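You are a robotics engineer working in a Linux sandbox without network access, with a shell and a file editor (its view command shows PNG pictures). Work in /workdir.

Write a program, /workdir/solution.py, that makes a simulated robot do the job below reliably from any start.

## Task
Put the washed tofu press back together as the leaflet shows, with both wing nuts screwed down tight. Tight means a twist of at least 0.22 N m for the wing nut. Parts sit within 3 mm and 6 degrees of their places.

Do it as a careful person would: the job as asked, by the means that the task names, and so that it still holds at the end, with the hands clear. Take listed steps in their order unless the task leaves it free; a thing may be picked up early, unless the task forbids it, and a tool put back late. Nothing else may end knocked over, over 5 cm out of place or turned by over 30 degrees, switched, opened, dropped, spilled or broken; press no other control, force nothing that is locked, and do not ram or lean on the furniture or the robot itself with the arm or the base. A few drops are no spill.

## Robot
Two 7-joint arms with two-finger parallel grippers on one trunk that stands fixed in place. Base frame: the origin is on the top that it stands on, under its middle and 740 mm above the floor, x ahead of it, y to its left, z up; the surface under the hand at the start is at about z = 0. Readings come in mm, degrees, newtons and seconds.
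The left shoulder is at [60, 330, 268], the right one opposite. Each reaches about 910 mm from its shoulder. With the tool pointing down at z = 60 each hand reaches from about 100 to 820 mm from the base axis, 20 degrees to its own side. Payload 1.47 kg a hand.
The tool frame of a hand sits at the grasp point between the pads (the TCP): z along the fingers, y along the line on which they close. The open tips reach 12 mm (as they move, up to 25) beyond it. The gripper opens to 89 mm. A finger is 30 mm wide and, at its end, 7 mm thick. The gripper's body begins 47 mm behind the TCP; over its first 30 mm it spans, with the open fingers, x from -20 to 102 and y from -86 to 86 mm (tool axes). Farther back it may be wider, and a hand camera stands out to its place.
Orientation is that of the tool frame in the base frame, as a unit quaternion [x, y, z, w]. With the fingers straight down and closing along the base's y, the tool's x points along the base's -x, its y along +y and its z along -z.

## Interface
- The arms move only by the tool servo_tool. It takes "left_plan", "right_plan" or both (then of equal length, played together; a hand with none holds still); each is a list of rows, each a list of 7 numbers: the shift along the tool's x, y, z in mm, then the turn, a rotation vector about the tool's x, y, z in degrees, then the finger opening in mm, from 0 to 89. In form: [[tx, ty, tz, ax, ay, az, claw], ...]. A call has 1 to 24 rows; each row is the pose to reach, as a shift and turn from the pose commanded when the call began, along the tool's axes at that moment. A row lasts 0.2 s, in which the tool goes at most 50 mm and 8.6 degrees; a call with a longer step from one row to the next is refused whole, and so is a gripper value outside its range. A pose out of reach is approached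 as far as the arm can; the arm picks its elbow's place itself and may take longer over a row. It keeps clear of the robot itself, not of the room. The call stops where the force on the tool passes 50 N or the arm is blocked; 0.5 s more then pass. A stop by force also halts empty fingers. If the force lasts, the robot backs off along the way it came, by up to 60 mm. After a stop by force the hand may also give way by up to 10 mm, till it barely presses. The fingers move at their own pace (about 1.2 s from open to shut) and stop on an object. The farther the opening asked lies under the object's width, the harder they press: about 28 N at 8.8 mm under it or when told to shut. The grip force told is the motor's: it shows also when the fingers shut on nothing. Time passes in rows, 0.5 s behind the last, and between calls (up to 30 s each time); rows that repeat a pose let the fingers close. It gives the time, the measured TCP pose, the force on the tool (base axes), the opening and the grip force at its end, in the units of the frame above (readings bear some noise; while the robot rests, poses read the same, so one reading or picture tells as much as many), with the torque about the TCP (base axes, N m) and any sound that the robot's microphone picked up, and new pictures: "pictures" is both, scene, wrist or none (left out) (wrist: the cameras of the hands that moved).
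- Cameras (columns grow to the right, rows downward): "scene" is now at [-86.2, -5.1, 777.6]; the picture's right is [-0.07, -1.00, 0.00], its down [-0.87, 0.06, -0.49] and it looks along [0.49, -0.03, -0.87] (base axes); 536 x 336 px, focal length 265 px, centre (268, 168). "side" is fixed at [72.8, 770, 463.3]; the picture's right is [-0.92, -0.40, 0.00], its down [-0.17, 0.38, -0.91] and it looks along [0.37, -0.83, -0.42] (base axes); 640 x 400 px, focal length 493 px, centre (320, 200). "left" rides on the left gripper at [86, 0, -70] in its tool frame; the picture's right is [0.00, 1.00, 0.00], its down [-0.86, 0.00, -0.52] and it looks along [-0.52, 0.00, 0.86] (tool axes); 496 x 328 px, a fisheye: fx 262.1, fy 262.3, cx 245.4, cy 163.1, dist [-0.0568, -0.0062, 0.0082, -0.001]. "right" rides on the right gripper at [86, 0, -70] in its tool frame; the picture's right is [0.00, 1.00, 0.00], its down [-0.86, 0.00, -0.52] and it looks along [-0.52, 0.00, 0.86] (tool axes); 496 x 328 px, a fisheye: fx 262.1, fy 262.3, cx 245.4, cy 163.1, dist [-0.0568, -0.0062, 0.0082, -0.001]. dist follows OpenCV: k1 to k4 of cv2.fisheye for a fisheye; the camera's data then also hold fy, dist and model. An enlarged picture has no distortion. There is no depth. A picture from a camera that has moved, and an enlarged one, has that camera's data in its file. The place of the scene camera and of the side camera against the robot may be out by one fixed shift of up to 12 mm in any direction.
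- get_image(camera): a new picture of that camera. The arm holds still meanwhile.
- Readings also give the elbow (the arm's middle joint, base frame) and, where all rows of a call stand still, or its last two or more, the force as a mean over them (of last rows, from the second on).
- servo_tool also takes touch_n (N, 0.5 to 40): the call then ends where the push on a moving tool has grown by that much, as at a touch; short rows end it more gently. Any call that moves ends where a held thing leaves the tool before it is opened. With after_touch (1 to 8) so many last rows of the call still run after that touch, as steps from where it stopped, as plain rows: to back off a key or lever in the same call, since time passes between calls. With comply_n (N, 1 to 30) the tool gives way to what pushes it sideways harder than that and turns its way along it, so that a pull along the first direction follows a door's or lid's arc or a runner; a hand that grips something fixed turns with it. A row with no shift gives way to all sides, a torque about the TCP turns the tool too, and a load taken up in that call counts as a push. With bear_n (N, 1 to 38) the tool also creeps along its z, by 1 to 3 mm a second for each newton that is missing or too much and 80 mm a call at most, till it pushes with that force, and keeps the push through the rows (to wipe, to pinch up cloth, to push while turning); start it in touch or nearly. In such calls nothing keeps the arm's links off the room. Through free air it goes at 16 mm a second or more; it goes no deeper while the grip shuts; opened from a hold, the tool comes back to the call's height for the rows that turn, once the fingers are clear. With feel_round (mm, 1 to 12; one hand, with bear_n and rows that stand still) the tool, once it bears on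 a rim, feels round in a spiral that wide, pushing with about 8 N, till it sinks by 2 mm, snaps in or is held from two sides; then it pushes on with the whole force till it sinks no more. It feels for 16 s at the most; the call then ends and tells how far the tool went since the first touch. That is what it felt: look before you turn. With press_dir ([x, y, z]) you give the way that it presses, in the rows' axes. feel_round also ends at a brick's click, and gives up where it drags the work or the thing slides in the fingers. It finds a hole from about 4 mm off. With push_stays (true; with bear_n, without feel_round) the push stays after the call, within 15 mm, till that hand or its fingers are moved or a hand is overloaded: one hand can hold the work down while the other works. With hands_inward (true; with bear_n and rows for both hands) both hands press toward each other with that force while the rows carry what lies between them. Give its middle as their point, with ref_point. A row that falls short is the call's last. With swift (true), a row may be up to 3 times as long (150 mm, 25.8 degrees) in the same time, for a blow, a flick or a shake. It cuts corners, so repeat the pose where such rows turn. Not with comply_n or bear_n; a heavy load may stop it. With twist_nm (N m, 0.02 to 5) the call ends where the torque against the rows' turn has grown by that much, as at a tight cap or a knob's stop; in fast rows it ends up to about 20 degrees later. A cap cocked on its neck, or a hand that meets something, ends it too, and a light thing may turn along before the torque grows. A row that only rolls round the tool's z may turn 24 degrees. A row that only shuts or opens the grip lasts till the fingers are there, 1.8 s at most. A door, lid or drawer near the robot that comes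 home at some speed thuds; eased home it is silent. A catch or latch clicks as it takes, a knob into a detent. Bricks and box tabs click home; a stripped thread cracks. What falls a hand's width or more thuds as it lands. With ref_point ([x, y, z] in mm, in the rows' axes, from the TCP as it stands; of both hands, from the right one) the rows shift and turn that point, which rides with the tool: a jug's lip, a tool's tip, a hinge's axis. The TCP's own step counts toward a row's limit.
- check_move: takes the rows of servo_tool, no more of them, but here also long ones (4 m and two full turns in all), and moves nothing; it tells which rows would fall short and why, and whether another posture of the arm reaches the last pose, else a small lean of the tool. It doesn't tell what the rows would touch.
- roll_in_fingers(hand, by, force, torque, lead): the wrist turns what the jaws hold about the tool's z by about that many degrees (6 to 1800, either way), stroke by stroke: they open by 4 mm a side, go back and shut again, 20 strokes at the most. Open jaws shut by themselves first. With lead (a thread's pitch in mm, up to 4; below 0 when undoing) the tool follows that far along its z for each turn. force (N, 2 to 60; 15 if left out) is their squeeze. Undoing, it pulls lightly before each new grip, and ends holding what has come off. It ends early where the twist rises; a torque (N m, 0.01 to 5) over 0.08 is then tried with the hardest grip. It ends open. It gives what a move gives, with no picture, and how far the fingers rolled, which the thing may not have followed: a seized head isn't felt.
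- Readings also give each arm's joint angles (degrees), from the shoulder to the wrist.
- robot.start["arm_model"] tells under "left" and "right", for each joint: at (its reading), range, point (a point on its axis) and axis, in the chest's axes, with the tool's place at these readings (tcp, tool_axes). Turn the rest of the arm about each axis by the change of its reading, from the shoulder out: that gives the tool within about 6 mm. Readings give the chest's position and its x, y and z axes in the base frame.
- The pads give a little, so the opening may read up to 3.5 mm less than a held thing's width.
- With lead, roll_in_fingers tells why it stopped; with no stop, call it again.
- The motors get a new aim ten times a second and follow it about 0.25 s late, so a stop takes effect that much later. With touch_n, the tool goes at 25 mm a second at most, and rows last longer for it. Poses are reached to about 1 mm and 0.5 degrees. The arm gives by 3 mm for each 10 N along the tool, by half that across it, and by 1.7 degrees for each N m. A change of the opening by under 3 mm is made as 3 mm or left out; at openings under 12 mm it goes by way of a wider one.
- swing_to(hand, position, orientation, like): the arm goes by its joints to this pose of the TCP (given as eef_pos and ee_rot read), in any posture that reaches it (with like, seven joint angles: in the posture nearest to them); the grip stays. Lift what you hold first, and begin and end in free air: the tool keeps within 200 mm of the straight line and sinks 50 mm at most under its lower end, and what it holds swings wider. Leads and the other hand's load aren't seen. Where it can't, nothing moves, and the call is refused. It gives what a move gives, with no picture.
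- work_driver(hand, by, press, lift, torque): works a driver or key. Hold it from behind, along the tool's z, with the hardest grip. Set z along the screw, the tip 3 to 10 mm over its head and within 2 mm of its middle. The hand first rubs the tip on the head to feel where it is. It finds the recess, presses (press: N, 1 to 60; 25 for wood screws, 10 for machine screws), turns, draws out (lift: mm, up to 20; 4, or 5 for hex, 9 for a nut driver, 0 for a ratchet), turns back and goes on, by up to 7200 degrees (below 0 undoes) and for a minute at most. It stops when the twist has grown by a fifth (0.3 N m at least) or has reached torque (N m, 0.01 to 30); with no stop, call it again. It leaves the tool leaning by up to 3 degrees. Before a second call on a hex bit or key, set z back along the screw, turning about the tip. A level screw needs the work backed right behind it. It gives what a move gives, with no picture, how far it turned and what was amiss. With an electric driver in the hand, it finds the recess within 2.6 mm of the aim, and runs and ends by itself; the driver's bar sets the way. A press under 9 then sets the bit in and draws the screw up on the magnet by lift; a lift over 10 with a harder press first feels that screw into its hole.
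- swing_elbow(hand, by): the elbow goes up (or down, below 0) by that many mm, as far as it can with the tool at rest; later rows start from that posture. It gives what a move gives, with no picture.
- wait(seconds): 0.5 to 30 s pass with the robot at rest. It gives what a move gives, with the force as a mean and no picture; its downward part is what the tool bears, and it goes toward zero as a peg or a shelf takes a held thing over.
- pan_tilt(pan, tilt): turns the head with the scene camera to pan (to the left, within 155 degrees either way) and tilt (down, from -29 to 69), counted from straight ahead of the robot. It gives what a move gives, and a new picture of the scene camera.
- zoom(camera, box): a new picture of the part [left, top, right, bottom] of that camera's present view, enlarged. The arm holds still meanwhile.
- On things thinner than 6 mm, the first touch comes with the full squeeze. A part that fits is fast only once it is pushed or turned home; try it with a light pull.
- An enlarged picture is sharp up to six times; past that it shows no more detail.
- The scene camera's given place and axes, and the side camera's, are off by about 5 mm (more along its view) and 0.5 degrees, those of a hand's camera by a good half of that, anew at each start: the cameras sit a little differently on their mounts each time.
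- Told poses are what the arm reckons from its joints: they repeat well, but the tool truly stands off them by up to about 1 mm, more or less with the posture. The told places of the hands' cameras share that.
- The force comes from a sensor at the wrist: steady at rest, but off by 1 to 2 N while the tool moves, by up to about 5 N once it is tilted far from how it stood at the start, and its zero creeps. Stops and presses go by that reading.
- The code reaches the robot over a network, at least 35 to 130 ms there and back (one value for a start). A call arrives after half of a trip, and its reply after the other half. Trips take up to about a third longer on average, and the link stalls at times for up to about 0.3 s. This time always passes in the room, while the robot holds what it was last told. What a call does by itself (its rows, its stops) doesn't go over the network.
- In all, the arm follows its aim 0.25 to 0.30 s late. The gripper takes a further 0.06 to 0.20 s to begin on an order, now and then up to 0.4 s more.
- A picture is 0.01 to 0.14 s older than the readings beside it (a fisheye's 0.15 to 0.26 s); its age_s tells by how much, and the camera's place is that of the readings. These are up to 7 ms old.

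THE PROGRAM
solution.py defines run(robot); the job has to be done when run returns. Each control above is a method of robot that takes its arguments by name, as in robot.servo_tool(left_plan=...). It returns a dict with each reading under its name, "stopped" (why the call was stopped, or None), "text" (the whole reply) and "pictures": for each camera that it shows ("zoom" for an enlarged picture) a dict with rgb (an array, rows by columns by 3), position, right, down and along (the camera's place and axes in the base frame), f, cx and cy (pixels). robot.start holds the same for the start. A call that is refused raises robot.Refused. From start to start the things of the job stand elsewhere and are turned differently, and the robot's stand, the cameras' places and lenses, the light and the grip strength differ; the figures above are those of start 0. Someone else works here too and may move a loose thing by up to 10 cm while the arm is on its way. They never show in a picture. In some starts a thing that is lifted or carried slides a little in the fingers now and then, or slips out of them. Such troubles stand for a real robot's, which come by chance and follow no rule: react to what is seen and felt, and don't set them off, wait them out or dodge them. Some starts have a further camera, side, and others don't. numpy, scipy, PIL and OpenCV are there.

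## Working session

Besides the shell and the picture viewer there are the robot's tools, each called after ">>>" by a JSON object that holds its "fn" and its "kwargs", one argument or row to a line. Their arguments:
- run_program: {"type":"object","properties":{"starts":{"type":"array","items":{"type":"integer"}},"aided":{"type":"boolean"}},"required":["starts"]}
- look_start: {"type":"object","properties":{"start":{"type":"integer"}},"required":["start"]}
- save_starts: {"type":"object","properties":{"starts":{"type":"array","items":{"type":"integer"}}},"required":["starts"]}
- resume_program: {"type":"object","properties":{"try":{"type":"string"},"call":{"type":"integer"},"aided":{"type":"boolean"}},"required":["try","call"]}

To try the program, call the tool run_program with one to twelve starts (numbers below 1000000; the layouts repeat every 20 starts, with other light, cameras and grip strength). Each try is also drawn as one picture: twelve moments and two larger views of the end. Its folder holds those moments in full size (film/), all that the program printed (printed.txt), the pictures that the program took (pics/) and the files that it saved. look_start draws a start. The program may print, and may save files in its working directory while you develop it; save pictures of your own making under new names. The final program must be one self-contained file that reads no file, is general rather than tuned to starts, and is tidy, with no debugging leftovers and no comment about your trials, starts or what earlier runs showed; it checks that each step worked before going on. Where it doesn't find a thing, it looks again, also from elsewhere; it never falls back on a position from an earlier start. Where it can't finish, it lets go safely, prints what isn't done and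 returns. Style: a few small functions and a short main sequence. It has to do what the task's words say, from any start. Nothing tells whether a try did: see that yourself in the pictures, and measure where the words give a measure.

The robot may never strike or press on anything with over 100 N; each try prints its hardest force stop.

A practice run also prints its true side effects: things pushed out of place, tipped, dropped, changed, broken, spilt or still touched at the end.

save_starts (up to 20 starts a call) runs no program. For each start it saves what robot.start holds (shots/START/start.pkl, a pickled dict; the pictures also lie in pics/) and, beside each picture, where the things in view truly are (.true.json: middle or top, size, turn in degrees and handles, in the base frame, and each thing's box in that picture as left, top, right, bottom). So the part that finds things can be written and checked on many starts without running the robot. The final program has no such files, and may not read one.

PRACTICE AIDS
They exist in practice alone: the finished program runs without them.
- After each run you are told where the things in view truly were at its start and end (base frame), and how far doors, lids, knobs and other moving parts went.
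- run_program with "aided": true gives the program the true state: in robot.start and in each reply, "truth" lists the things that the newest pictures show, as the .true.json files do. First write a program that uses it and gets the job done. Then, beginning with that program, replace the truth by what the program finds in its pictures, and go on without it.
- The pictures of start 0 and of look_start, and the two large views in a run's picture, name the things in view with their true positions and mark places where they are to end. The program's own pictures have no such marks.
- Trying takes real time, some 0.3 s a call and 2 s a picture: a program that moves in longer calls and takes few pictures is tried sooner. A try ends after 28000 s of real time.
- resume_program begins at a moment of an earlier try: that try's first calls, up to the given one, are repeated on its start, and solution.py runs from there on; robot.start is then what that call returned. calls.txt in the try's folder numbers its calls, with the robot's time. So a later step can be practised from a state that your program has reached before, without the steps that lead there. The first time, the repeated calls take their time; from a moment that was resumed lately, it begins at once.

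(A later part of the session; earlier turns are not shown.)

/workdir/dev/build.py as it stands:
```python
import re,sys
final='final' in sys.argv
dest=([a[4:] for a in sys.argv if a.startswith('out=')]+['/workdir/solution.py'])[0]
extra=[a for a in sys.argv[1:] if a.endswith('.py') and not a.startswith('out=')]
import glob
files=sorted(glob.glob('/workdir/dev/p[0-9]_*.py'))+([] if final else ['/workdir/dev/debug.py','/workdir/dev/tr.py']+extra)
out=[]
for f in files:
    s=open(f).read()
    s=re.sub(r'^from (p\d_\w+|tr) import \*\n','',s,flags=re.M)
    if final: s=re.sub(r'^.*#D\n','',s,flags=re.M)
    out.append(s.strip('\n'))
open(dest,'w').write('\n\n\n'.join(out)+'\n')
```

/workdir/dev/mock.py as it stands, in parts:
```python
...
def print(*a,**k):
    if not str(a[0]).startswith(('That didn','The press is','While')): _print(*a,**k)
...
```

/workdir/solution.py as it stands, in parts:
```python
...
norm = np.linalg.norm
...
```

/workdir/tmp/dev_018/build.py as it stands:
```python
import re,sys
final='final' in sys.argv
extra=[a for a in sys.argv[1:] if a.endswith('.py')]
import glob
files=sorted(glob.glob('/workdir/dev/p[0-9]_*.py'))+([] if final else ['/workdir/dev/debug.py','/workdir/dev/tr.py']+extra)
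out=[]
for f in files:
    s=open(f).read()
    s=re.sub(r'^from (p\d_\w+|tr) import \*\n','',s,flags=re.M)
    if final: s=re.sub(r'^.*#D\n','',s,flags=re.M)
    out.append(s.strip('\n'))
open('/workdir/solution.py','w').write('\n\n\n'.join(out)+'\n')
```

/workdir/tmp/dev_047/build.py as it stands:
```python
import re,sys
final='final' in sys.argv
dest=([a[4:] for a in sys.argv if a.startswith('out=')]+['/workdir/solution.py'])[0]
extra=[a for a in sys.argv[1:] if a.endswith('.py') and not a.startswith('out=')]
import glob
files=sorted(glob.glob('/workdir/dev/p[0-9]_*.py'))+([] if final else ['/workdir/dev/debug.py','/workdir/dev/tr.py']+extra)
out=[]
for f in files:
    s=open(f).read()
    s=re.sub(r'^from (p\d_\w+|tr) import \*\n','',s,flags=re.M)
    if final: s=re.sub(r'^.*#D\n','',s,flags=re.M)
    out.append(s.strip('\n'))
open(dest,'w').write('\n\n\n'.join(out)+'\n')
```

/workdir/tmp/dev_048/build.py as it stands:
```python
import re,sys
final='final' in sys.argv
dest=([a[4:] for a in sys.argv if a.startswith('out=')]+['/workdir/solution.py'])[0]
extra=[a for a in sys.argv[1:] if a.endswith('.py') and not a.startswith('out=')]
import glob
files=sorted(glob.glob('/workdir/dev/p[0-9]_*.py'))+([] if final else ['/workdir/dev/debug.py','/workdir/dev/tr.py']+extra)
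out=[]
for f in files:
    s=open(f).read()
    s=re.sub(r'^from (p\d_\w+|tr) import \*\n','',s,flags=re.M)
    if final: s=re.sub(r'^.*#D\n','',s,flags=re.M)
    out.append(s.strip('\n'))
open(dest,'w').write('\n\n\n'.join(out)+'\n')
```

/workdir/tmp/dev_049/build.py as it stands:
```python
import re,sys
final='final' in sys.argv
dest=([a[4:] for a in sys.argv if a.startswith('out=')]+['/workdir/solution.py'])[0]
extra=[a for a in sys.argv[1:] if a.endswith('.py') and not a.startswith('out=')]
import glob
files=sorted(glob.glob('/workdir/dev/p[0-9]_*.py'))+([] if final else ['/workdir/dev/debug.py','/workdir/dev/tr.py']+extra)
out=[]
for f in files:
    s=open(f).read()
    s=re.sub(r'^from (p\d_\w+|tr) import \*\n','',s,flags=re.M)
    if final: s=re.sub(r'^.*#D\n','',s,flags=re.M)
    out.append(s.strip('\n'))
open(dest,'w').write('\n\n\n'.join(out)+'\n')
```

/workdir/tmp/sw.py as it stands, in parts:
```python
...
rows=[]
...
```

```bash
cd /workdir; sed -i '/matplotlib/d; /^fig,ax/d; /^ax\[/d; /^plt/d' tmp/sw.py; cat >> tmp/sw.py <<'E'
D=np.array([r[4] for r in rows]); T=np.array([r[3] for r in rows]); m=D.max(1)
k=np.polyfit(m,T,1)
for _ in range(5):
    res=T-np.polyval(k,m); good=np.abs(res)<0.5; k=np.polyfit(m[good],T[good],1)
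print('fit',k[0],k[1],'resid pct',np.percentile(res,[5,50,90,95,99]).round(2).tolist())
for i in np.argsort(-res)[:14]:
    r=rows[i]; print(r[0],r[1],r[2],'took %.1f extra %.1f'%(r[3],res[i]),'dq',r[4],'off like %.0f bow %.0f'%(r[5],r[6]),r[8],r[9])
print('largest posture differences')
for i in np.argsort([-r[5] for r in rows])[:5]:
    r=rows[i]; print(r[0],r[1],r[2],r[11],r[12],r[8],r[9])
E
python3 tmp/sw.py | tail -23; grep -n "#D" dev/p9_nuts.py | cut -c1-200; grep -hE "^(taken|twist|tight|stroke|turn)" runs/053_start118/log.txt | tail -6 | cut -c1-250
```

```text
053_start141 STOP t 748.30 stopped in row 2 (left hand): it sank and bears again, or is held from two sides; the commanded pose is now the measured one
669 swings; max bow 120 ; posture off like >8: 26
fit 0.018932542571267925 0.9097145073529562 resid pct [-0.16, 0.06, 0.75, 0.79, 0.85]
053_start141 right 1926.8 took 2.8 extra 0.9 dq [50.  6.  7.  3.  0.  3. 12.] off like 8 bow 56 [ 389. -612.  235.] [ 500. -196.  215.]
053_start141 right 1930.7 took 2.9 extra 0.9 dq [56.  6.  2.  3.  1.  3. 14.] off like 9 bow 59 [ 500. -196.  215.] [188. 137. 192.]
053_start141 left 893.6 took 3.1 extra 0.9 dq [67.  1.  1.  4.  0.  4. 23.] off like 2 bow 65 [389. 109. 192.] [400. 544. 215.]
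053_start145 right 1338.4 took 3.3 extra 0.9 dq [80.  4.  4.  4.  1.  1. 10.] off like 1 bow 113 [210.  90. 250.] [ 473. -433.  247.]
053_start118 right 161.3 took 2.7 extra 0.9 dq [47. 15.  9. 19.  0.  4.  4.] off like 8 bow 56 [   0. -730.  311.] [ 417. -654.  332.]
053_start141 left 1267.6 took 2.7 extra 0.9 dq [48. 12.  6. 12.  0.  0. 16.] off like 4 bow 49 [ -1. 731. 241.] [389. 662. 238.]
053_start109 right 8.9 took 2.9 extra 0.8 dq [59. 14. 12. 17.  1.  4. 49.] off like 9 bow 97 [461.  42. 258.] [ 484. -552.  257.]
053_start141 left 1628.8 took 3.0 extra 0.8 dq [64.  1.  2.  0.  0.  1. 24.] off like 1 bow 64 [388. 110. 252.] [399. 542. 246.]
053_start145 right 477.8 took 2.6 extra 0.8 dq [43.  4.  8. 25. 11. 17. 16.] off like 3 bow 58 [237. 110. 244.] [ 433. -244.  119.]
053_start109 right 1055.9 took 2.7 extra 0.8 dq [49.  8.  8.  6.  0.  1. 11.] off like 8 bow 60 [230. 158. 192.] [ 526. -210.  213.]
053_start141 left 1632.8 took 2.9 extra 0.8 dq [60.  1.  6.  0.  2.  1. 24.] off like 3 bow 65 [399. 542. 246.] [  1. 730. 240.]
053_start145 left 138.2 took 2.6 extra 0.8 dq [44.  6.  0.  1.  0.  6. 19.] off like 2 bow 29 [  0. 729. 240.] [279. 642. 274.]
053_start141 left 316.2 took 2.7 extra 0.8 dq [49. 19.  6.  4.  3. 24. 39.] off like 2 bow 51 [451. 388. 166.] [284.  86. 290.]
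053_start141 right 1719.7 took 2.8 extra 0.8 dq [55.  5.  3.  6.  0.  1.  6.] off like 3 bow 59 [186. 138. 253.] [ 498. -195.  251.]
largest posture differences
053_start145 right 548.7 [ 47.  -0. -34. 118.   8.  50.  88.] [ 22.  -0. -10. 118.   8.  50.  88.] [254. 205. 247.] [ 559. -200.  244.]
053_start141 right 1864.3 [ 40.  -1. -23. 120.  -0.  61.   4.] [ 16.  -1.   1. 120.   0.  61.   3.] [188. 137. 192.] [ 499. -198.  215.]
053_start141 right 1970.0 [ 34.  -1. -17. 120.  -1.  61.   9.] [ 12.  -1.   6. 120.  -1.  61.   9.] [187. 138. 192.] [ 500. -198.  215.]
053_start109 right 461.9 [ 31.  -0. -19. 137.   0.  44. -81.] [ 12.  -0.   0. 137.   0.  44. -81.] [257.  55. 243.] [ 465. -242.  118.]
053_start109 left 55.6 [ -9.  -2. -20. 120.   3.  68.  -7.] [-27.  -2.  -1. 120.   4.  68.  -8.] [376.   7. 185.] [444. 522. 216.]
84:    note("turn", degrees, limit, str(arm.reply["stopped"])[:60], arm.pose[2, 3], arm.angles[6], arm.reading("force"), str(arm.reading("wrist_torque")), arm.gap)  #D
118:    note("gauged", pose[2, 3], pose[2, 3] + STUD_TOP - tip[2, 3], share)  #D
131:            dump("nut", view, [(NUT, pose)], merit, pose[2, 3], untwist(inv(nut.pose) @ pose))  #D
209:            note("steps", idle, turned_since(arm, yaw), arm.angles, np.array(taken[4:]))  #D
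211:    note("steps in vain", idle, turned_since(arm, yaw), arm.angles, np.array(taken[4:]))  #D
240:            note("TROUBLE", trouble)  #D
260:            note("TROUBLE in clearing up", trouble)  #D
316:            save(cell, step.kind.name)  #D
327:        save(cell, "nut")  #D
turn 209.30 0.10 None 150.40 103.30 [1.10 2.30 0.40] [-0.1  -0.05  0.04] 20.80
turn 207.84 0.10 None 148.90 103.80 [-0.30 0.50 0.70] [-0.12 -0.01  0.04] 21.20
turn 210.11 0.10 None 148.70 103.80 [-0.20 1.60 0.10] [-0.12 -0.03  0.04] 20.40
turn 208.93 0.10 None 147.90 103.30 [-0.10 2.70 0.40] [-0.11  0.    0.04] 20.40
turn 207.32 0.10 None 147.80 103.80 [-0.50 2.60 0.50] [-0.13 -0.04  0.04] 20.80
turn 207.33 0.10 None 146.90 103.60 [-0.20 2.50 0.40] [-0.12 -0.04  0.04] 21.20
```

```bash
cd /workdir; for d in runs/053_*; do echo -n "$d last two tightenings end at: "; grep -h "^steps" $d/log.txt | tail -2 | awk '{printf "%s %s | ", $(NF-1), $NF}'; echo; done; (cd dev; python3 build.py final); cmp solution.py tmp/cand050.py && echo same; grep -nE "note\(|dump\(|save\(|#D|open\(|truth|heard\(" solution.py; python3 -m py_compile solution.py && echo compiled; awk 'length>130' solution.py | wc -l; cp solution.py tmp/final_054.py; rm -rf tmp/dev_054 __pycache__; cp -r dev tmp/dev_054
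```

```text
runs/053_start102 last two tightenings end at: 0.39 0.44] | 0.35 0.34] | 
runs/053_start109 last two tightenings end at: 0.39 0.34] | 0.33 0.36] | 
runs/053_start111 last two tightenings end at: 0.28 0.48] | 0.39 0.44] | 
runs/053_start118 last two tightenings end at: 0.36 0.52] | 0.34 0.33] | 
runs/053_start141 last two tightenings end at: 0.35 0.41] | 0.35 0.33] | 
runs/053_start145 last two tightenings end at: 0.24 0.49] | 0.33 0.35] | 
same
compiled
0
```

>>> {"fn": "run_program", "kwargs": {
  "starts": [127,128,129,130,132,133,134,135,136,137,138,139]
}}

```text
start 127: the program ran to its end; ended at 1862 s after 1363 calls; force stops 0; side effects: none; picture: runs/054_start127/film.png
truly, at the start (base frame, mm): tofu press base middle [359.0, -56.0, 68.0], turned -1.0 degrees; slotted floor middle [271.0, 262.0, 21.0], turned -93.0 degrees; long side wall middle [339.0, 220.0, 38.0], turned -99.0 degrees; short end wall middle [275.0, -239.0, 36.0], turned 4.0 degrees; long side wall middle [418.0, 208.0, 38.0], turned -99.0 degrees; short end wall middle [279.0, -303.0, 36.0], turned 4.0 degrees; pressing lid middle [390.0, -381.0, 41.0], turned -86.0 degrees; cross bar middle [458.0, -321.0, 24.0], turned -86.0 degrees; wing nut middle [91.0, 145.0, 9.0], turned 155.0 degrees; wing nut middle [255.0, -431.0, 17.0], turned -91.0 degrees; tofu press leaflet middle [620.0, -40.0, 133.0], turned -90.0 degrees; second tofu press board middle [346.0, -329.0, 9.0], turned -86.0 degrees; first tofu press board middle [324.0, 223.0, 9.0], turned -99.0 degrees
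truly, at the end (base frame, mm): tofu press base middle [355.0, -55.0, 68.0], turned -2.0 degrees; slotted floor middle [355.0, -55.0, 30.0], turned -2.0 degrees; long side wall middle [354.0, -92.0, 49.0], turned 178.0 degrees; short end wall middle [431.0, -57.0, 52.0], turned -91.0 degrees; long side wall middle [356.0, -18.0, 49.0], turned 178.0 degrees; short end wall middle [279.0, -52.0, 52.0], turned -92.0 degrees; pressing lid middle [355.0, -54.0, 69.0], turned -2.0 degrees; cross bar middle [355.0, -54.0, 110.0], turned 178.0 degrees; wing nut middle [459.0, -58.0, 129.0], turned -68.0 degrees; wing nut middle [251.0, -52.0, 129.0], turned 150.0 degrees
That didn't work: the slotted floor slipped out.
That didn't work: the short wall slipped out.
That didn't work: the lid slipped out.
That didn't work: the wing nut slipped out.
The press is together and both wing nuts are tight.

start 128: the program ran to its end; ended at 1468 s after 1125 calls; force stops 0; side effects: none; picture: runs/054_start128/film.png
truly, at the start (base frame, mm): tofu press base middle [270.0, 38.0, 68.0], turned 165.0 degrees; slotted floor middle [285.0, 273.0, 23.0], turned -116.0 degrees; long side wall middle [371.0, 326.0, 38.0], turned -85.0 degrees; short end wall middle [289.0, -154.0, 36.0], turned 2.0 degrees; long side wall middle [451.0, 332.0, 38.0], turned -85.0 degrees; short end wall middle [292.0, -219.0, 36.0], turned 2.0 degrees; pressing lid middle [406.0, -230.0, 41.0], turned 93.0 degrees; cross bar middle [477.0, -234.0, 24.0], turned 91.0 degrees; wing nut middle [209.0, 431.0, 17.0], turned -86.0 degrees; wing nut middle [302.0, -265.0, 17.0], turned -33.0 degrees; tofu press leaflet middle [626.0, 60.0, 133.0], turned -90.0 degrees; first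 tofu press board middle [356.0, 324.0, 9.0], turned -85.0 degrees; second tofu press board middle [358.0, -246.0, 9.0], turned -88.0 degrees
truly, at the end (base frame, mm): tofu press base middle [268.0, 37.0, 68.0], turned 164.0 degrees; slotted floor middle [267.0, 37.0, 30.0], turned 164.0 degrees; long side wall middle [278.0, 73.0, 49.0], turned -16.0 degrees; short end wall middle [341.0, 17.0, 52.0], turned 74.0 degrees; long side wall middle [258.0, 1.0, 49.0], turned 164.0 degrees; short end wall middle [195.0, 58.0, 52.0], turned -106.0 degrees; pressing lid middle [268.0, 38.0, 69.0], turned 164.0 degrees; cross bar middle [268.0, 38.0, 110.0], turned 164.0 degrees; wing nut middle [168.0, 65.0, 129.0], turned 59.0 degrees; wing nut middle [368.0, 9.0, 129.0], turned 78.0 degrees
The press is together and both wing nuts are tight.

start 129: the program ran to its end; ended at 1513 s after 1140 calls; force stops 0; side effects: none; picture: runs/054_start129/film.png
truly, at the start (base frame, mm): tofu press base middle [256.0, 57.0, 68.0], turned 104.0 degrees; slotted floor middle [254.0, 307.0, 21.0], turned 61.0 degrees; long side wall middle [367.0, 382.0, 38.0], turned -85.0 degrees; short end wall middle [284.0, -157.0, 36.0], turned 3.0 degrees; long side wall middle [447.0, 389.0, 38.0], turned -85.0 degrees; short end wall middle [287.0, -222.0, 36.0], turned 3.0 degrees; pressing lid middle [363.0, -374.0, 41.0], turned -70.0 degrees; cross bar middle [466.0, -242.0, 24.0], turned -87.0 degrees; wing nut middle [213.0, 402.0, 17.0], turned 100.0 degrees; wing nut middle [150.0, -141.0, 9.0], turned -81.0 degrees; tofu press leaflet middle [619.0, 89.0, 133.0], turned -90.0 degrees; first tofu press board middle [352.0, 381.0, 9.0],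 turned -85.0 degrees; second tofu press board middle [354.0, -248.0, 9.0], turned -87.0 degrees
truly, at the end (base frame, mm): tofu press base middle [255.0, 56.0, 68.0], turned 105.0 degrees; slotted floor middle [255.0, 57.0, 30.0], turned -75.0 degrees; long side wall middle [290.0, 66.0, 49.0], turned -75.0 degrees; short end wall middle [274.0, -17.0, 52.0], turned 15.0 degrees; long side wall middle [219.0, 47.0, 49.0], turned -75.0 degrees; short end wall middle [235.0, 129.0, 52.0], turned 15.0 degrees; pressing lid middle [256.0, 57.0, 69.0], turned 105.0 degrees; cross bar middle [255.0, 57.0, 110.0], turned -75.0 degrees; wing nut middle [228.0, 157.0, 129.0], turned 166.0 degrees; wing nut middle [282.0, -44.0, 129.0], turned 26.0 degrees
That didn't work: the wing nut slipped out.
The press is together and both wing nuts are tight.

start 130: the program ran to its end; ended at 1729 s after 1291 calls; force stops 0; side effects: none; picture: runs/054_start130/film.png
truly, at the start (base frame, mm): tofu press base middle [308.0, 66.0, 68.0], turned -119.0 degrees; slotted floor middle [207.0, 443.0, 22.0], turned 27.0 degrees; long side wall middle [324.0, 364.0, 38.0], turned -88.0 degrees; short end wall middle [244.0, -167.0, 36.0], turned -12.0 degrees; long side wall middle [404.0, 367.0, 38.0], turned -88.0 degrees; short end wall middle [230.0, -230.0, 36.0], turned -12.0 degrees; pressing lid middle [314.0, -336.0, 41.0], turned -102.0 degrees; cross bar middle [397.0, -297.0, 24.0], turned -102.0 degrees; wing nut middle [254.0, 290.0, 17.0], turned -45.0 degrees; wing nut middle [199.0, -274.0, 17.0], turned -159.0 degrees; tofu press leaflet middle [576.0, 80.0, 133.0], turned -92.0 degrees; first tofu press board middle [309.0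, 364.0, 9.0], turned -88.0 degrees
truly, at the end (base frame, mm): tofu press base middle [305.0, 68.0, 68.0], turned -120.0 degrees; slotted floor middle [306.0, 68.0, 30.0], turned -120.0 degrees; long side wall middle [337.0, 50.0, 49.0], turned 60.0 degrees; short end wall middle [268.0, 2.0, 52.0], turned 150.0 degrees; long side wall middle [273.0, 86.0, 49.0], turned -120.0 degrees; short end wall middle [343.0, 134.0, 52.0], turned -30.0 degrees; pressing lid middle [304.0, 67.0, 69.0], turned 60.0 degrees; cross bar middle [306.0, 68.0, 110.0], turned -120.0 degrees; wing nut middle [356.0, 158.0, 129.0], turned 72.0 degrees; wing nut middle [253.0, -22.0, 129.0], turned -163.0 degrees
That didn't work: the wing nut slipped out.
The press is together and both wing nuts are tight.

start 132: the program ran to its end; ended at 1272 s after 983 calls; force stops 0; side effects: none; picture: runs/054_start132/film.png
truly, at the start (base frame, mm): tofu press base middle [388.0, -44.0, 68.0], turned -87.0 degrees; slotted floor middle [272.0, 392.0, 16.0], turned -107.0 degrees; long side wall middle [383.0, 254.0, 38.0], turned -91.0 degrees; short end wall middle [276.0, -257.0, 36.0], turned 1.0 degrees; long side wall middle [463.0, 253.0, 38.0], turned -91.0 degrees; short end wall middle [278.0, -322.0, 36.0], turned 1.0 degrees; pressing lid middle [385.0, -404.0, 41.0], turned -89.0 degrees; cross bar middle [455.0, -347.0, 24.0], turned -89.0 degrees; wing nut middle [163.0, 175.0, 9.0], turned 179.0 degrees; wing nut middle [246.0, -473.0, 17.0], turned -43.0 degrees; tofu press leaflet middle [635.0, -40.0, 133.0], turned -90.0 degrees; first tofu press board middle [368.0, 254.0, 9.0], turned -91.0 degrees; second tofu press board middle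 [343.0, -350.0, 9.0], turned -89.0 degrees
truly, at the end (base frame, mm): tofu press base middle [387.0, -44.0, 68.0], turned -88.0 degrees; slotted floor middle [387.0, -43.0, 30.0], turned -87.0 degrees; long side wall middle [350.0, -45.0, 49.0], turned 92.0 degrees; short end wall middle [391.0, -119.0, 52.0], turned 2.0 degrees; long side wall middle [424.0, -42.0, 49.0], turned -88.0 degrees; short end wall middle [384.0, 33.0, 52.0], turned 2.0 degrees; pressing lid middle [387.0, -44.0, 69.0], turned -88.0 degrees; cross bar middle [386.0, -43.0, 110.0], turned -88.0 degrees; wing nut middle [382.0, 60.0, 129.0], turned 55.0 degrees; wing nut middle [391.0, -147.0, 129.0], turned -59.0 degrees
That didn't work: the wing nut slipped out.
That didn't work: the wing nut slipped out.
The press is together and both wing nuts are tight.

start 133: the program ran to its end; ended at 1588 s after 1211 calls; force stops 0; side effects: none; picture: runs/054_start133/film.png
truly, at the start (base frame, mm): tofu press base middle [373.0, -41.0, 68.0], turned -134.0 degrees; slotted floor middle [239.0, 220.0, 17.0], turned -113.0 degrees; long side wall middle [386.0, 260.0, 38.0], turned -89.0 degrees; short end wall middle [301.0, -253.0, 36.0], turned -4.0 degrees; long side wall middle [466.0, 261.0, 38.0], turned -89.0 degrees; short end wall middle [296.0, -318.0, 36.0], turned -4.0 degrees; pressing lid middle [397.0, -475.0, 41.0], turned 90.0 degrees; cross bar middle [509.0, -345.0, 16.0], turned -21.0 degrees; wing nut middle [119.0, 221.0, 9.0], turned 101.0 degrees; wing nut middle [237.0, -474.0, 17.0], turned -72.0 degrees; tofu press leaflet middle [635.0, -40.0, 133.0], turned -90.0 degrees; first tofu press board middle [371.0, 260.0, 9.0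], turned -89.0 degrees; second tofu press board middle [359.0, -353.0, 9.0], turned -94.0 degrees
truly, at the end (base frame, mm): tofu press base middle [372.0, -41.0, 68.0], turned -134.0 degrees; slotted floor middle [373.0, -41.0, 30.0], turned -135.0 degrees; long side wall middle [399.0, -67.0, 49.0], turned -135.0 degrees; short end wall middle [319.0, -96.0, 52.0], turned -45.0 degrees; long side wall middle [346.0, -15.0, 49.0], turned -135.0 degrees; short end wall middle [426.0, 13.0, 52.0], turned -45.0 degrees; pressing lid middle [373.0, -41.0, 69.0], turned -134.0 degrees; cross bar middle [373.0, -41.0, 110.0], turned 45.0 degrees; wing nut middle [445.0, 33.0, 129.0], turned -124.0 degrees; wing nut middle [300.0, -116.0, 129.0], turned 129.0 degrees
The press is together and both wing nuts are tight.

start 134: the program ran to its end; ended at 1828 s after 1395 calls; force stops 0; side effects: none; picture: runs/054_start134/film.png
truly, at the start (base frame, mm): tofu press base middle [305.0, 1.0, 68.0], turned -170.0 degrees; slotted floor middle [297.0, 433.0, 17.0], turned -138.0 degrees; long side wall middle [389.0, 312.0, 38.0], turned -91.0 degrees; short end wall middle [302.0, -145.0, 36.0], turned 0.0 degrees; long side wall middle [469.0, 311.0, 38.0], turned -91.0 degrees; short end wall middle [301.0, -210.0, 36.0], turned 0.0 degrees; pressing lid middle [406.0, -295.0, 41.0], turned -90.0 degrees; cross bar middle [478.0, -241.0, 24.0], turned -90.0 degrees; wing nut middle [181.0, 275.0, 9.0], turned 83.0 degrees; wing nut middle [250.0, -301.0, 17.0], turned -107.0 degrees; tofu press leaflet middle [637.0, 19.0, 133.0], turned -90.0 degrees; first tofu press board middle [374.0, 312.0, 9.0], turned -91.0 degrees;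 second tofu press board middle [366.0, -240.0, 9.0], turned -90.0 degrees
truly, at the end (base frame, mm): tofu press base middle [293.0, -1.0, 68.0], turned -175.0 degrees; slotted floor middle [293.0, -2.0, 30.0], turned -175.0 degrees; long side wall middle [296.0, -38.0, 49.0], turned -175.0 degrees; short end wall middle [217.0, -8.0, 52.0], turned -85.0 degrees; long side wall middle [290.0, 35.0, 49.0], turned -175.0 degrees; short end wall middle [368.0, 5.0, 52.0], turned -85.0 degrees; pressing lid middle [293.0, -1.0, 69.0], turned 5.0 degrees; cross bar middle [293.0, -2.0, 110.0], turned -175.0 degrees; wing nut middle [189.0, -11.0, 129.0], turned -95.0 degrees; wing nut middle [396.0, 8.0, 129.0], turned -19.0 degrees
That didn't work: the long wall slipped out.
That didn't work: the wing nut slipped out.
That didn't work: the wing nut slipped out.
That didn't work: the wing nut slipped out.
That didn't work: the wing nut slipped out.
The press is together and both wing nuts are tight.

start 135: the program ran to its end; ended at 1447 s after 1118 calls; force stops 0; side effects: none; picture: runs/054_start135/film.png
truly, at the start (base frame, mm): tofu press base middle [345.0, 108.0, 68.0], turned -161.0 degrees; slotted floor middle [224.0, 529.0, 16.0], turned 172.0 degrees; long side wall middle [372.0, 435.0, 38.0], turned -101.0 degrees; short end wall middle [279.0, -110.0, 36.0], turned -7.0 degrees; long side wall middle [450.0, 419.0, 38.0], turned -101.0 degrees; short end wall middle [271.0, -175.0, 36.0], turned -7.0 degrees; pressing lid middle [365.0, -272.0, 41.0], turned -97.0 degrees; cross bar middle [443.0, -226.0, 24.0], turned -97.0 degrees; wing nut middle [166.0, 322.0, 9.0], turned 28.0 degrees; wing nut middle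 [252.0, -287.0, 17.0], turned 151.0 degrees; first tofu press board middle [357.0, 438.0, 9.0], turned -101.0 degrees; tofu press leaflet middle [604.0, 39.0, 133.0], turned -90.0 degrees; second tofu press board middle [332.0, -212.0, 9.0], turned -97.0 degrees
truly, at the end (base frame, mm): tofu press base middle [344.0, 108.0, 68.0], turned -161.0 degrees; slotted floor middle [344.0, 108.0, 30.0], turned -161.0 degrees; long side wall middle [332.0, 143.0, 49.0], turned -161.0 degrees; short end wall middle [272.0, 84.0, 52.0], turned 109.0 degrees; long side wall middle [356.0, 73.0, 49.0], turned -161.0 degrees; short end wall middle [416.0, 133.0, 52.0], turned -71.0 degrees; pressing lid middle [345.0, 109.0, 69.0], turned -161.0 degrees; cross bar middle [345.0, 109.0, 110.0], turned -161.0 degrees; wing nut middle [246.0, 75.0, 129.0], turned -22.0 degrees; wing nut middle [443.0, 142.0, 129.0], turned 70.0 degrees
The press is together and both wing nuts are tight.

start 136: the program ran to its end; ended at 1442 s after 1076 calls; force stops 0; side effects: none; picture: runs/054_start136/film.png
truly, at the start (base frame, mm): tofu press base middle [325.0, -53.0, 68.0], turned 164.0 degrees; slotted floor middle [240.0, 199.0, 17.0], turned 31.0 degrees; long side wall middle [378.0, 297.0, 38.0], turned -89.0 degrees; short end wall middle [280.0, -286.0, 36.0], turned 3.0 degrees; long side wall middle [458.0, 299.0, 38.0], turned -89.0 degrees; short end wall middle [283.0, -351.0, 36.0], turned 3.0 degrees; pressing lid middle [392.0, -430.0, 41.0], turned -87.0 degrees; cross bar middle [541.0, -412.0, 8.0], turned -87.0 degrees; wing nut middle [90.0, 237.0, 9.0], turned -118.0 degrees; wing nut middle [243.0, -474.0, 17.0], turned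 97.0 degrees; first tofu press board middle [363.0, 297.0, 9.0], turned -89.0 degrees; tofu press leaflet middle [632.0, -5.0, 133.0], turned -89.0 degrees
truly, at the end (base frame, mm): tofu press base middle [326.0, -50.0, 68.0], turned 163.0 degrees; slotted floor middle [326.0, -50.0, 30.0], turned -17.0 degrees; long side wall middle [336.0, -14.0, 49.0], turned -17.0 degrees; short end wall middle [398.0, -72.0, 52.0], turned 73.0 degrees; long side wall middle [314.0, -85.0, 49.0], turned 163.0 degrees; short end wall middle [253.0, -27.0, 52.0], turned 73.0 degrees; pressing lid middle [326.0, -49.0, 69.0], turned -17.0 degrees; cross bar middle [326.0, -49.0, 110.0], turned -17.0 degrees; wing nut middle [226.0, -19.0, 129.0], turned 56.0 degrees; wing nut middle [425.0, -80.0, 129.0], turned -82.0 degrees
The press is together and both wing nuts are tight.

start 137: the program ran to its end; ended at 1800 s after 1276 calls; force stops 0; side effects: none; picture: runs/054_start137/film.png
truly, at the start (base frame, mm): tofu press base middle [285.0, -41.0, 68.0], turned -138.0 degrees; slotted floor middle [277.0, 310.0, 22.0], turned -91.0 degrees; long side wall middle [376.0, 268.0, 38.0], turned -91.0 degrees; short end wall middle [300.0, -264.0, 36.0], turned -5.0 degrees; long side wall middle [456.0, 266.0, 38.0], turned -91.0 degrees; short end wall middle [295.0, -329.0, 36.0], turned -5.0 degrees; pressing lid middle [385.0, -456.0, 41.0], turned -83.0 degrees; cross bar middle [468.0, -374.0, 24.0], turned -95.0 degrees; wing nut middle [225.0, 372.0, 17.0], turned 94.0 degrees; wing nut middle [266.0, -418.0, 17.0], turned -49.0 degrees; first tofu press board middle [361.0, 268.0, 9.0], turned -91.0 degrees; tofu press leaflet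 middle [631.0, -23.0, 133.0], turned -91.0 degrees; second tofu press board middle [357.0, -364.0, 9.0], turned -95.0 degrees
truly, at the end (base frame, mm): tofu press base middle [278.0, -46.0, 68.0], turned -141.0 degrees; slotted floor middle [278.0, -46.0, 30.0], turned -140.0 degrees; long side wall middle [302.0, -74.0, 49.0], turned -141.0 degrees; short end wall middle [219.0, -94.0, 52.0], turned -51.0 degrees; long side wall middle [255.0, -17.0, 49.0], turned -141.0 degrees; short end wall middle [337.0, 2.0, 52.0], turned 129.0 degrees; pressing lid middle [279.0, -45.0, 69.0], turned -141.0 degrees; cross bar middle [278.0, -47.0, 110.0], turned -141.0 degrees; wing nut middle [359.0, 20.0, 129.0], turned -132.0 degrees; wing nut middle [197.0, -112.0, 129.0], turned 87.0 degrees
That didn't work: the long wall doesn't sit in its place.
The press is together and both wing nuts are tight.

start 138: the program ran to its end; ended at 1481 s after 1084 calls; force stops 0; side effects: none; picture: runs/054_start138/film.png
truly, at the start (base frame, mm): tofu press base middle [297.0, -31.0, 68.0], turned -18.0 degrees; slotted floor middle [259.0, 275.0, 22.0], turned -83.0 degrees; long side wall middle [363.0, 248.0, 38.0], turned -83.0 degrees; short end wall middle [283.0, -237.0, 36.0], turned 6.0 degrees; long side wall middle [443.0, 258.0, 38.0], turned -83.0 degrees; short end wall middle [290.0, -302.0, 36.0], turned 6.0 degrees; pressing lid middle [404.0, -375.0, 41.0], turned -84.0 degrees; cross bar middle [484.0, -435.0, 19.0], turned -90.0 degrees; wing nut middle [177.0, 219.0, 9.0], turned 135.0 degrees; wing nut middle [304.0, -378.0, 17.0], turned -64.0 degrees; first tofu press board middle [348.0, 246.0, 9.0], turned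 -83.0 degrees; tofu press leaflet middle [631.0, -62.0, 133.0], turned -90.0 degrees; second tofu press board middle [358.0, -325.0, 9.0], turned -84.0 degrees
truly, at the end (base frame, mm): tofu press base middle [296.0, -31.0, 68.0], turned -19.0 degrees; slotted floor middle [297.0, -31.0, 30.0], turned -19.0 degrees; long side wall middle [308.0, 4.0, 49.0], turned -19.0 degrees; short end wall middle [368.0, -56.0, 52.0], turned 71.0 degrees; long side wall middle [284.0, -66.0, 49.0], turned -19.0 degrees; short end wall middle [224.0, -6.0, 52.0], turned -109.0 degrees; pressing lid middle [297.0, -30.0, 69.0], turned -19.0 degrees; cross bar middle [296.0, -30.0, 110.0], turned -19.0 degrees; wing nut middle [198.0, 3.0, 129.0], turned -130.0 degrees; wing nut middle [395.0, -65.0, 129.0], turned 73.0 degrees
The press is together and both wing nuts are tight.

start 139: the program ran to its end; ended at 1364 s after 1021 calls; force stops 0; side effects: none; picture: runs/054_start139/film.png
truly, at the start (base frame, mm): tofu press base middle [270.0, 72.0, 68.0], turned 171.0 degrees; slotted floor middle [184.0, 454.0, 15.0], turned 6.0 degrees; long side wall middle [371.0, 390.0, 38.0], turned -80.0 degrees; short end wall middle [291.0, -105.0, 36.0], turned 2.0 degrees; long side wall middle [450.0, 403.0, 38.0], turned -80.0 degrees; short end wall middle [293.0, -170.0, 36.0], turned 2.0 degrees; pressing lid middle [386.0, -310.0, 41.0], turned 66.0 degrees; cross bar middle [471.0, -193.0, 24.0], turned -88.0 degrees; wing nut middle [220.0, 373.0, 17.0], turned 24.0 degrees; wing nut middle [240.0, -298.0, 17.0], turned 146.0 degrees; first tofu press board middle [357.0, 387.0, 9.0], turned -80.0 degrees; tofu press leaflet middle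 [635.0, 60.0, 133.0], turned -90.0 degrees; second tofu press board middle [359.0, -197.0, 9.0], turned -88.0 degrees
truly, at the end (base frame, mm): tofu press base middle [269.0, 74.0, 68.0], turned 172.0 degrees; slotted floor middle [270.0, 74.0, 30.0], turned -8.0 degrees; long side wall middle [274.0, 110.0, 49.0], turned -8.0 degrees; short end wall middle [344.0, 63.0, 52.0], turned -98.0 degrees; long side wall middle [264.0, 37.0, 49.0], turned 172.0 degrees; short end wall middle [194.0, 85.0, 52.0], turned 82.0 degrees; pressing lid middle [269.0, 74.0, 69.0], turned 171.0 degrees; cross bar middle [269.0, 74.0, 110.0], turned -9.0 degrees; wing nut middle [372.0, 58.0, 129.0], turned 35.0 degrees; wing nut middle [166.0, 89.0, 129.0], turned -26.0 degrees
The press is together and both wing nuts are tight.
```

```bash
cd /workdir; cat > tmp/chk054.py <<'E'
import numpy as np
R={127:"355 -55 68 -2;355 -55 30 -2;354 -92 49 178;431 -57 52 -91;356 -18 49 178;279 -52 52 -92;355 -54 69 -2;355 -54 110 178;459 -58 129 0;251 -52 129 0",
128:"268 37 68 164;267 37 30 164;278 73 49 -16;341 17 52 74;258 1 49 164;195 58 52 -106;268 38 69 164;268 38 110 164;168 65 129 0;368 9 129 0",
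129:"255 56 68 105;255 57 30 -75;290 66 49 -75;274 -17 52 15;219 47 49 -75;235 129 52 15;256 57 69 105;255 57 110 -75;228 157 129 0;282 -44 129 0",
130:"305 68 68 -120;306 68 30 -120;337 50 49 60;268 2 52 150;273 86 49 -120;343 134 52 -30;304 67 69 60;306 68 110 -120;356 158 129 0;253 -22 129 0",
132:"387 -44 68 -88;387 -43 30 -87;350 -45 49 92;391 -119 52 2;424 -42 49 -88;384 33 52 2;387 -44 69 -88;386 -43 110 -88;382 60 129 0;391 -147 129 0",
133:"372 -41 68 -134;373 -41 30 -135;399 -67 49 -135;319 -96 52 -45;346 -15 49 -135;426 13 52 -45;373 -41 69 -134;373 -41 110 45;445 33 129 0;300 -116 129 0",
134:"293 -1 68 -175;293 -2 30 -175;296 -38 49 -175;217 -8 52 -85;290 35 49 -175;368 5 52 -85;293 -1 69 5;293 -2 110 -175;189 -11 129 0;396 8 129 0",
135:"344 108 68 -161;344 108 30 -161;332 143 49 -161;272 84 52 109;356 73 49 -161;416 133 52 -71;345 109 69 -161;345 109 110 -161;246 75 129 0;443 142 129 0",
136:"326 -50 68 163;326 -50 30 -17;336 -14 49 -17;398 -72 52 73;314 -85 49 163;253 -27 52 73;326 -49 69 -17;326 -49 110 -17;226 -19 129 0;425 -80 129 0",
137:"278 -46 68 -141;278 -46 30 -140;302 -74 49 -141;219 -94 52 -51;255 -17 49 -141;337 2 52 129;279 -45 69 -141;278 -47 110 -141;359 20 129 0;197 -112 129 0",
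138:"296 -31 68 -19;297 -31 30 -19;308 4 49 -19;368 -56 52 71;284 -66 49 -19;224 -6 52 -109;297 -30 69 -19;296 -30 110 -19;198 3 129 0;395 -65 129 0",
139:"269 74 68 172;270 74 30 -8;274 110 49 -8;344 63 52 -98;264 37 49 172;194 85 52 82;269 74 69 171;269 74 110 -9;372 58 129 0;166 89 129 0"}
S={127:(359,-56,-1),128:(270,38,165),129:(256,57,104),130:(308,66,-119),132:(388,-44,-87),133:(373,-41,-134),134:(305,1,-170),135:(345,108,-161),136:(325,-53,164),137:(285,-41,-138),138:(297,-31,-18),139:(270,72,171)}
want=np.array([(0,0,30,0),(0,37,49,0),(76,0,51.5,90),(0,37,49,0),(76,0,51.5,90),(0,0,69,0),(0,0,110,0),(104,0,129,0),(104,0,129,0)])
for s,t in R.items():
    a=np.array([p.split() for p in t.split(';')],float); b=a[0]; c,n=np.cos(np.radians(b[3])),np.sin(np.radians(b[3]))
    d=a[1:,:2]-b[:2]; loc=np.c_[np.abs(d@[c,n]),np.abs(d@[-n,c]),a[1:,2]]
    e=np.linalg.norm(loc-want[:,:3],axis=1); y=np.abs((a[1:8,3]-b[3]-want[:7,3]+90)%180-90)
    print(s,'worst %.1f mm %.0f deg'%(e.max(),y.max()),'| base moved %.0f mm %.0f deg'%(np.hypot(*(b[:2]-S[s][:2])),b[3]-S[s][2]))
E
python3 tmp/chk054.py; cmp solution.py tmp/final_054.py && cmp solution.py runs/054_start139/solution.py && echo "solution.py is the file that was tried"; grep -c slipped runs/054_*/printed.txt
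```

```text
127 worst 1.0 mm 1 deg | base moved 4 mm -1 deg
128 worst 1.1 mm 0 deg | base moved 2 mm -1 deg
129 worst 1.4 mm 0 deg | base moved 1 mm 1 deg
130 worst 1.4 mm 0 deg | base moved 4 mm -1 deg
132 worst 1.7 mm 1 deg | base moved 1 mm -1 deg
133 worst 1.5 mm 1 deg | base moved 1 mm 0 deg
134 worst 1.1 mm 0 deg | base moved 12 mm -5 deg
135 worst 1.4 mm 0 deg | base moved 1 mm 0 deg
136 worst 1.2 mm 0 deg | base moved 3 mm -1 deg
137 worst 1.4 mm 1 deg | base moved 9 mm -3 deg
138 worst 1.4 mm 0 deg | base moved 1 mm -1 deg
139 worst 1.5 mm 1 deg | base moved 2 mm 1 deg
solution.py is the file that was tried
runs/054_start127/printed.txt:4
runs/054_start128/printed.txt:0
runs/054_start129/printed.txt:1
runs/054_start130/printed.txt:1
runs/054_start132/printed.txt:2
runs/054_start133/printed.txt:0
runs/054_start134/printed.txt:5
runs/054_start135/printed.txt:0
runs/054_start136/printed.txt:0
runs/054_start137/printed.txt:0
runs/054_start138/printed.txt:0
runs/054_start139/printed.txt:0
```

View /workdir/runs/054_start134/film.png

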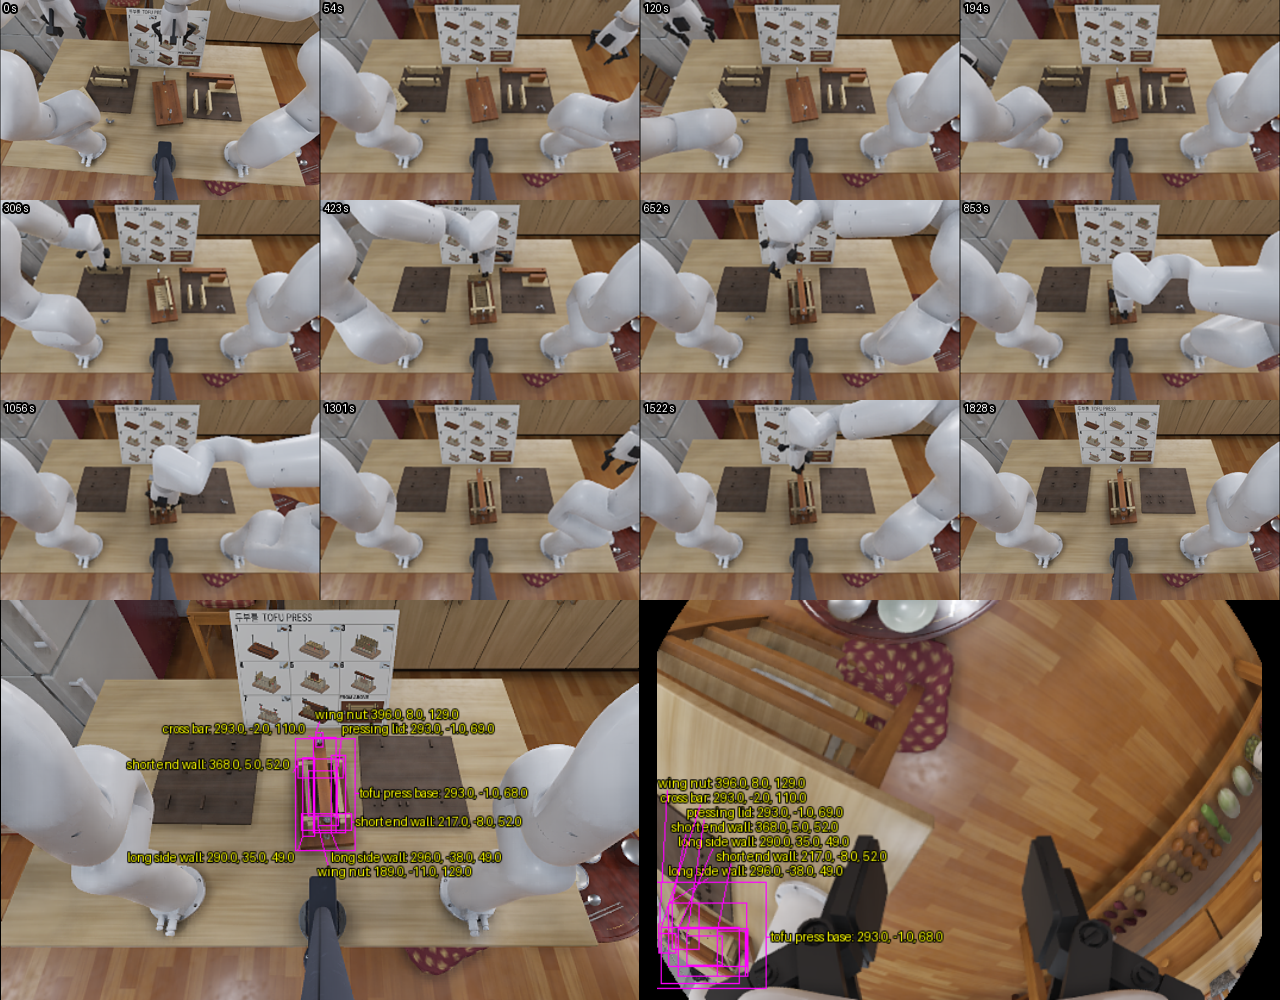

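View /workdir/runs/054_start137/film.png

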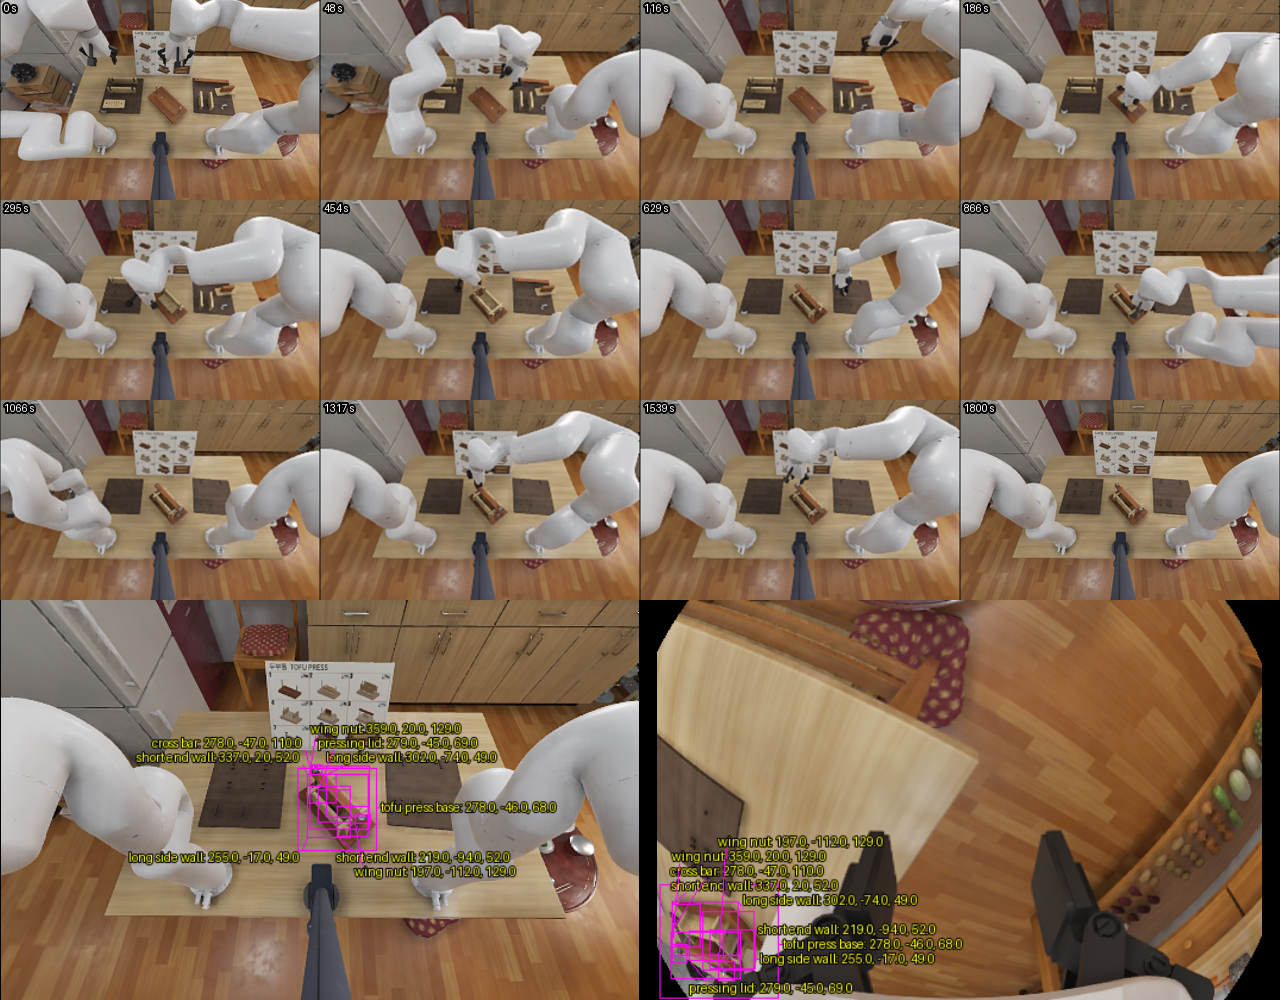

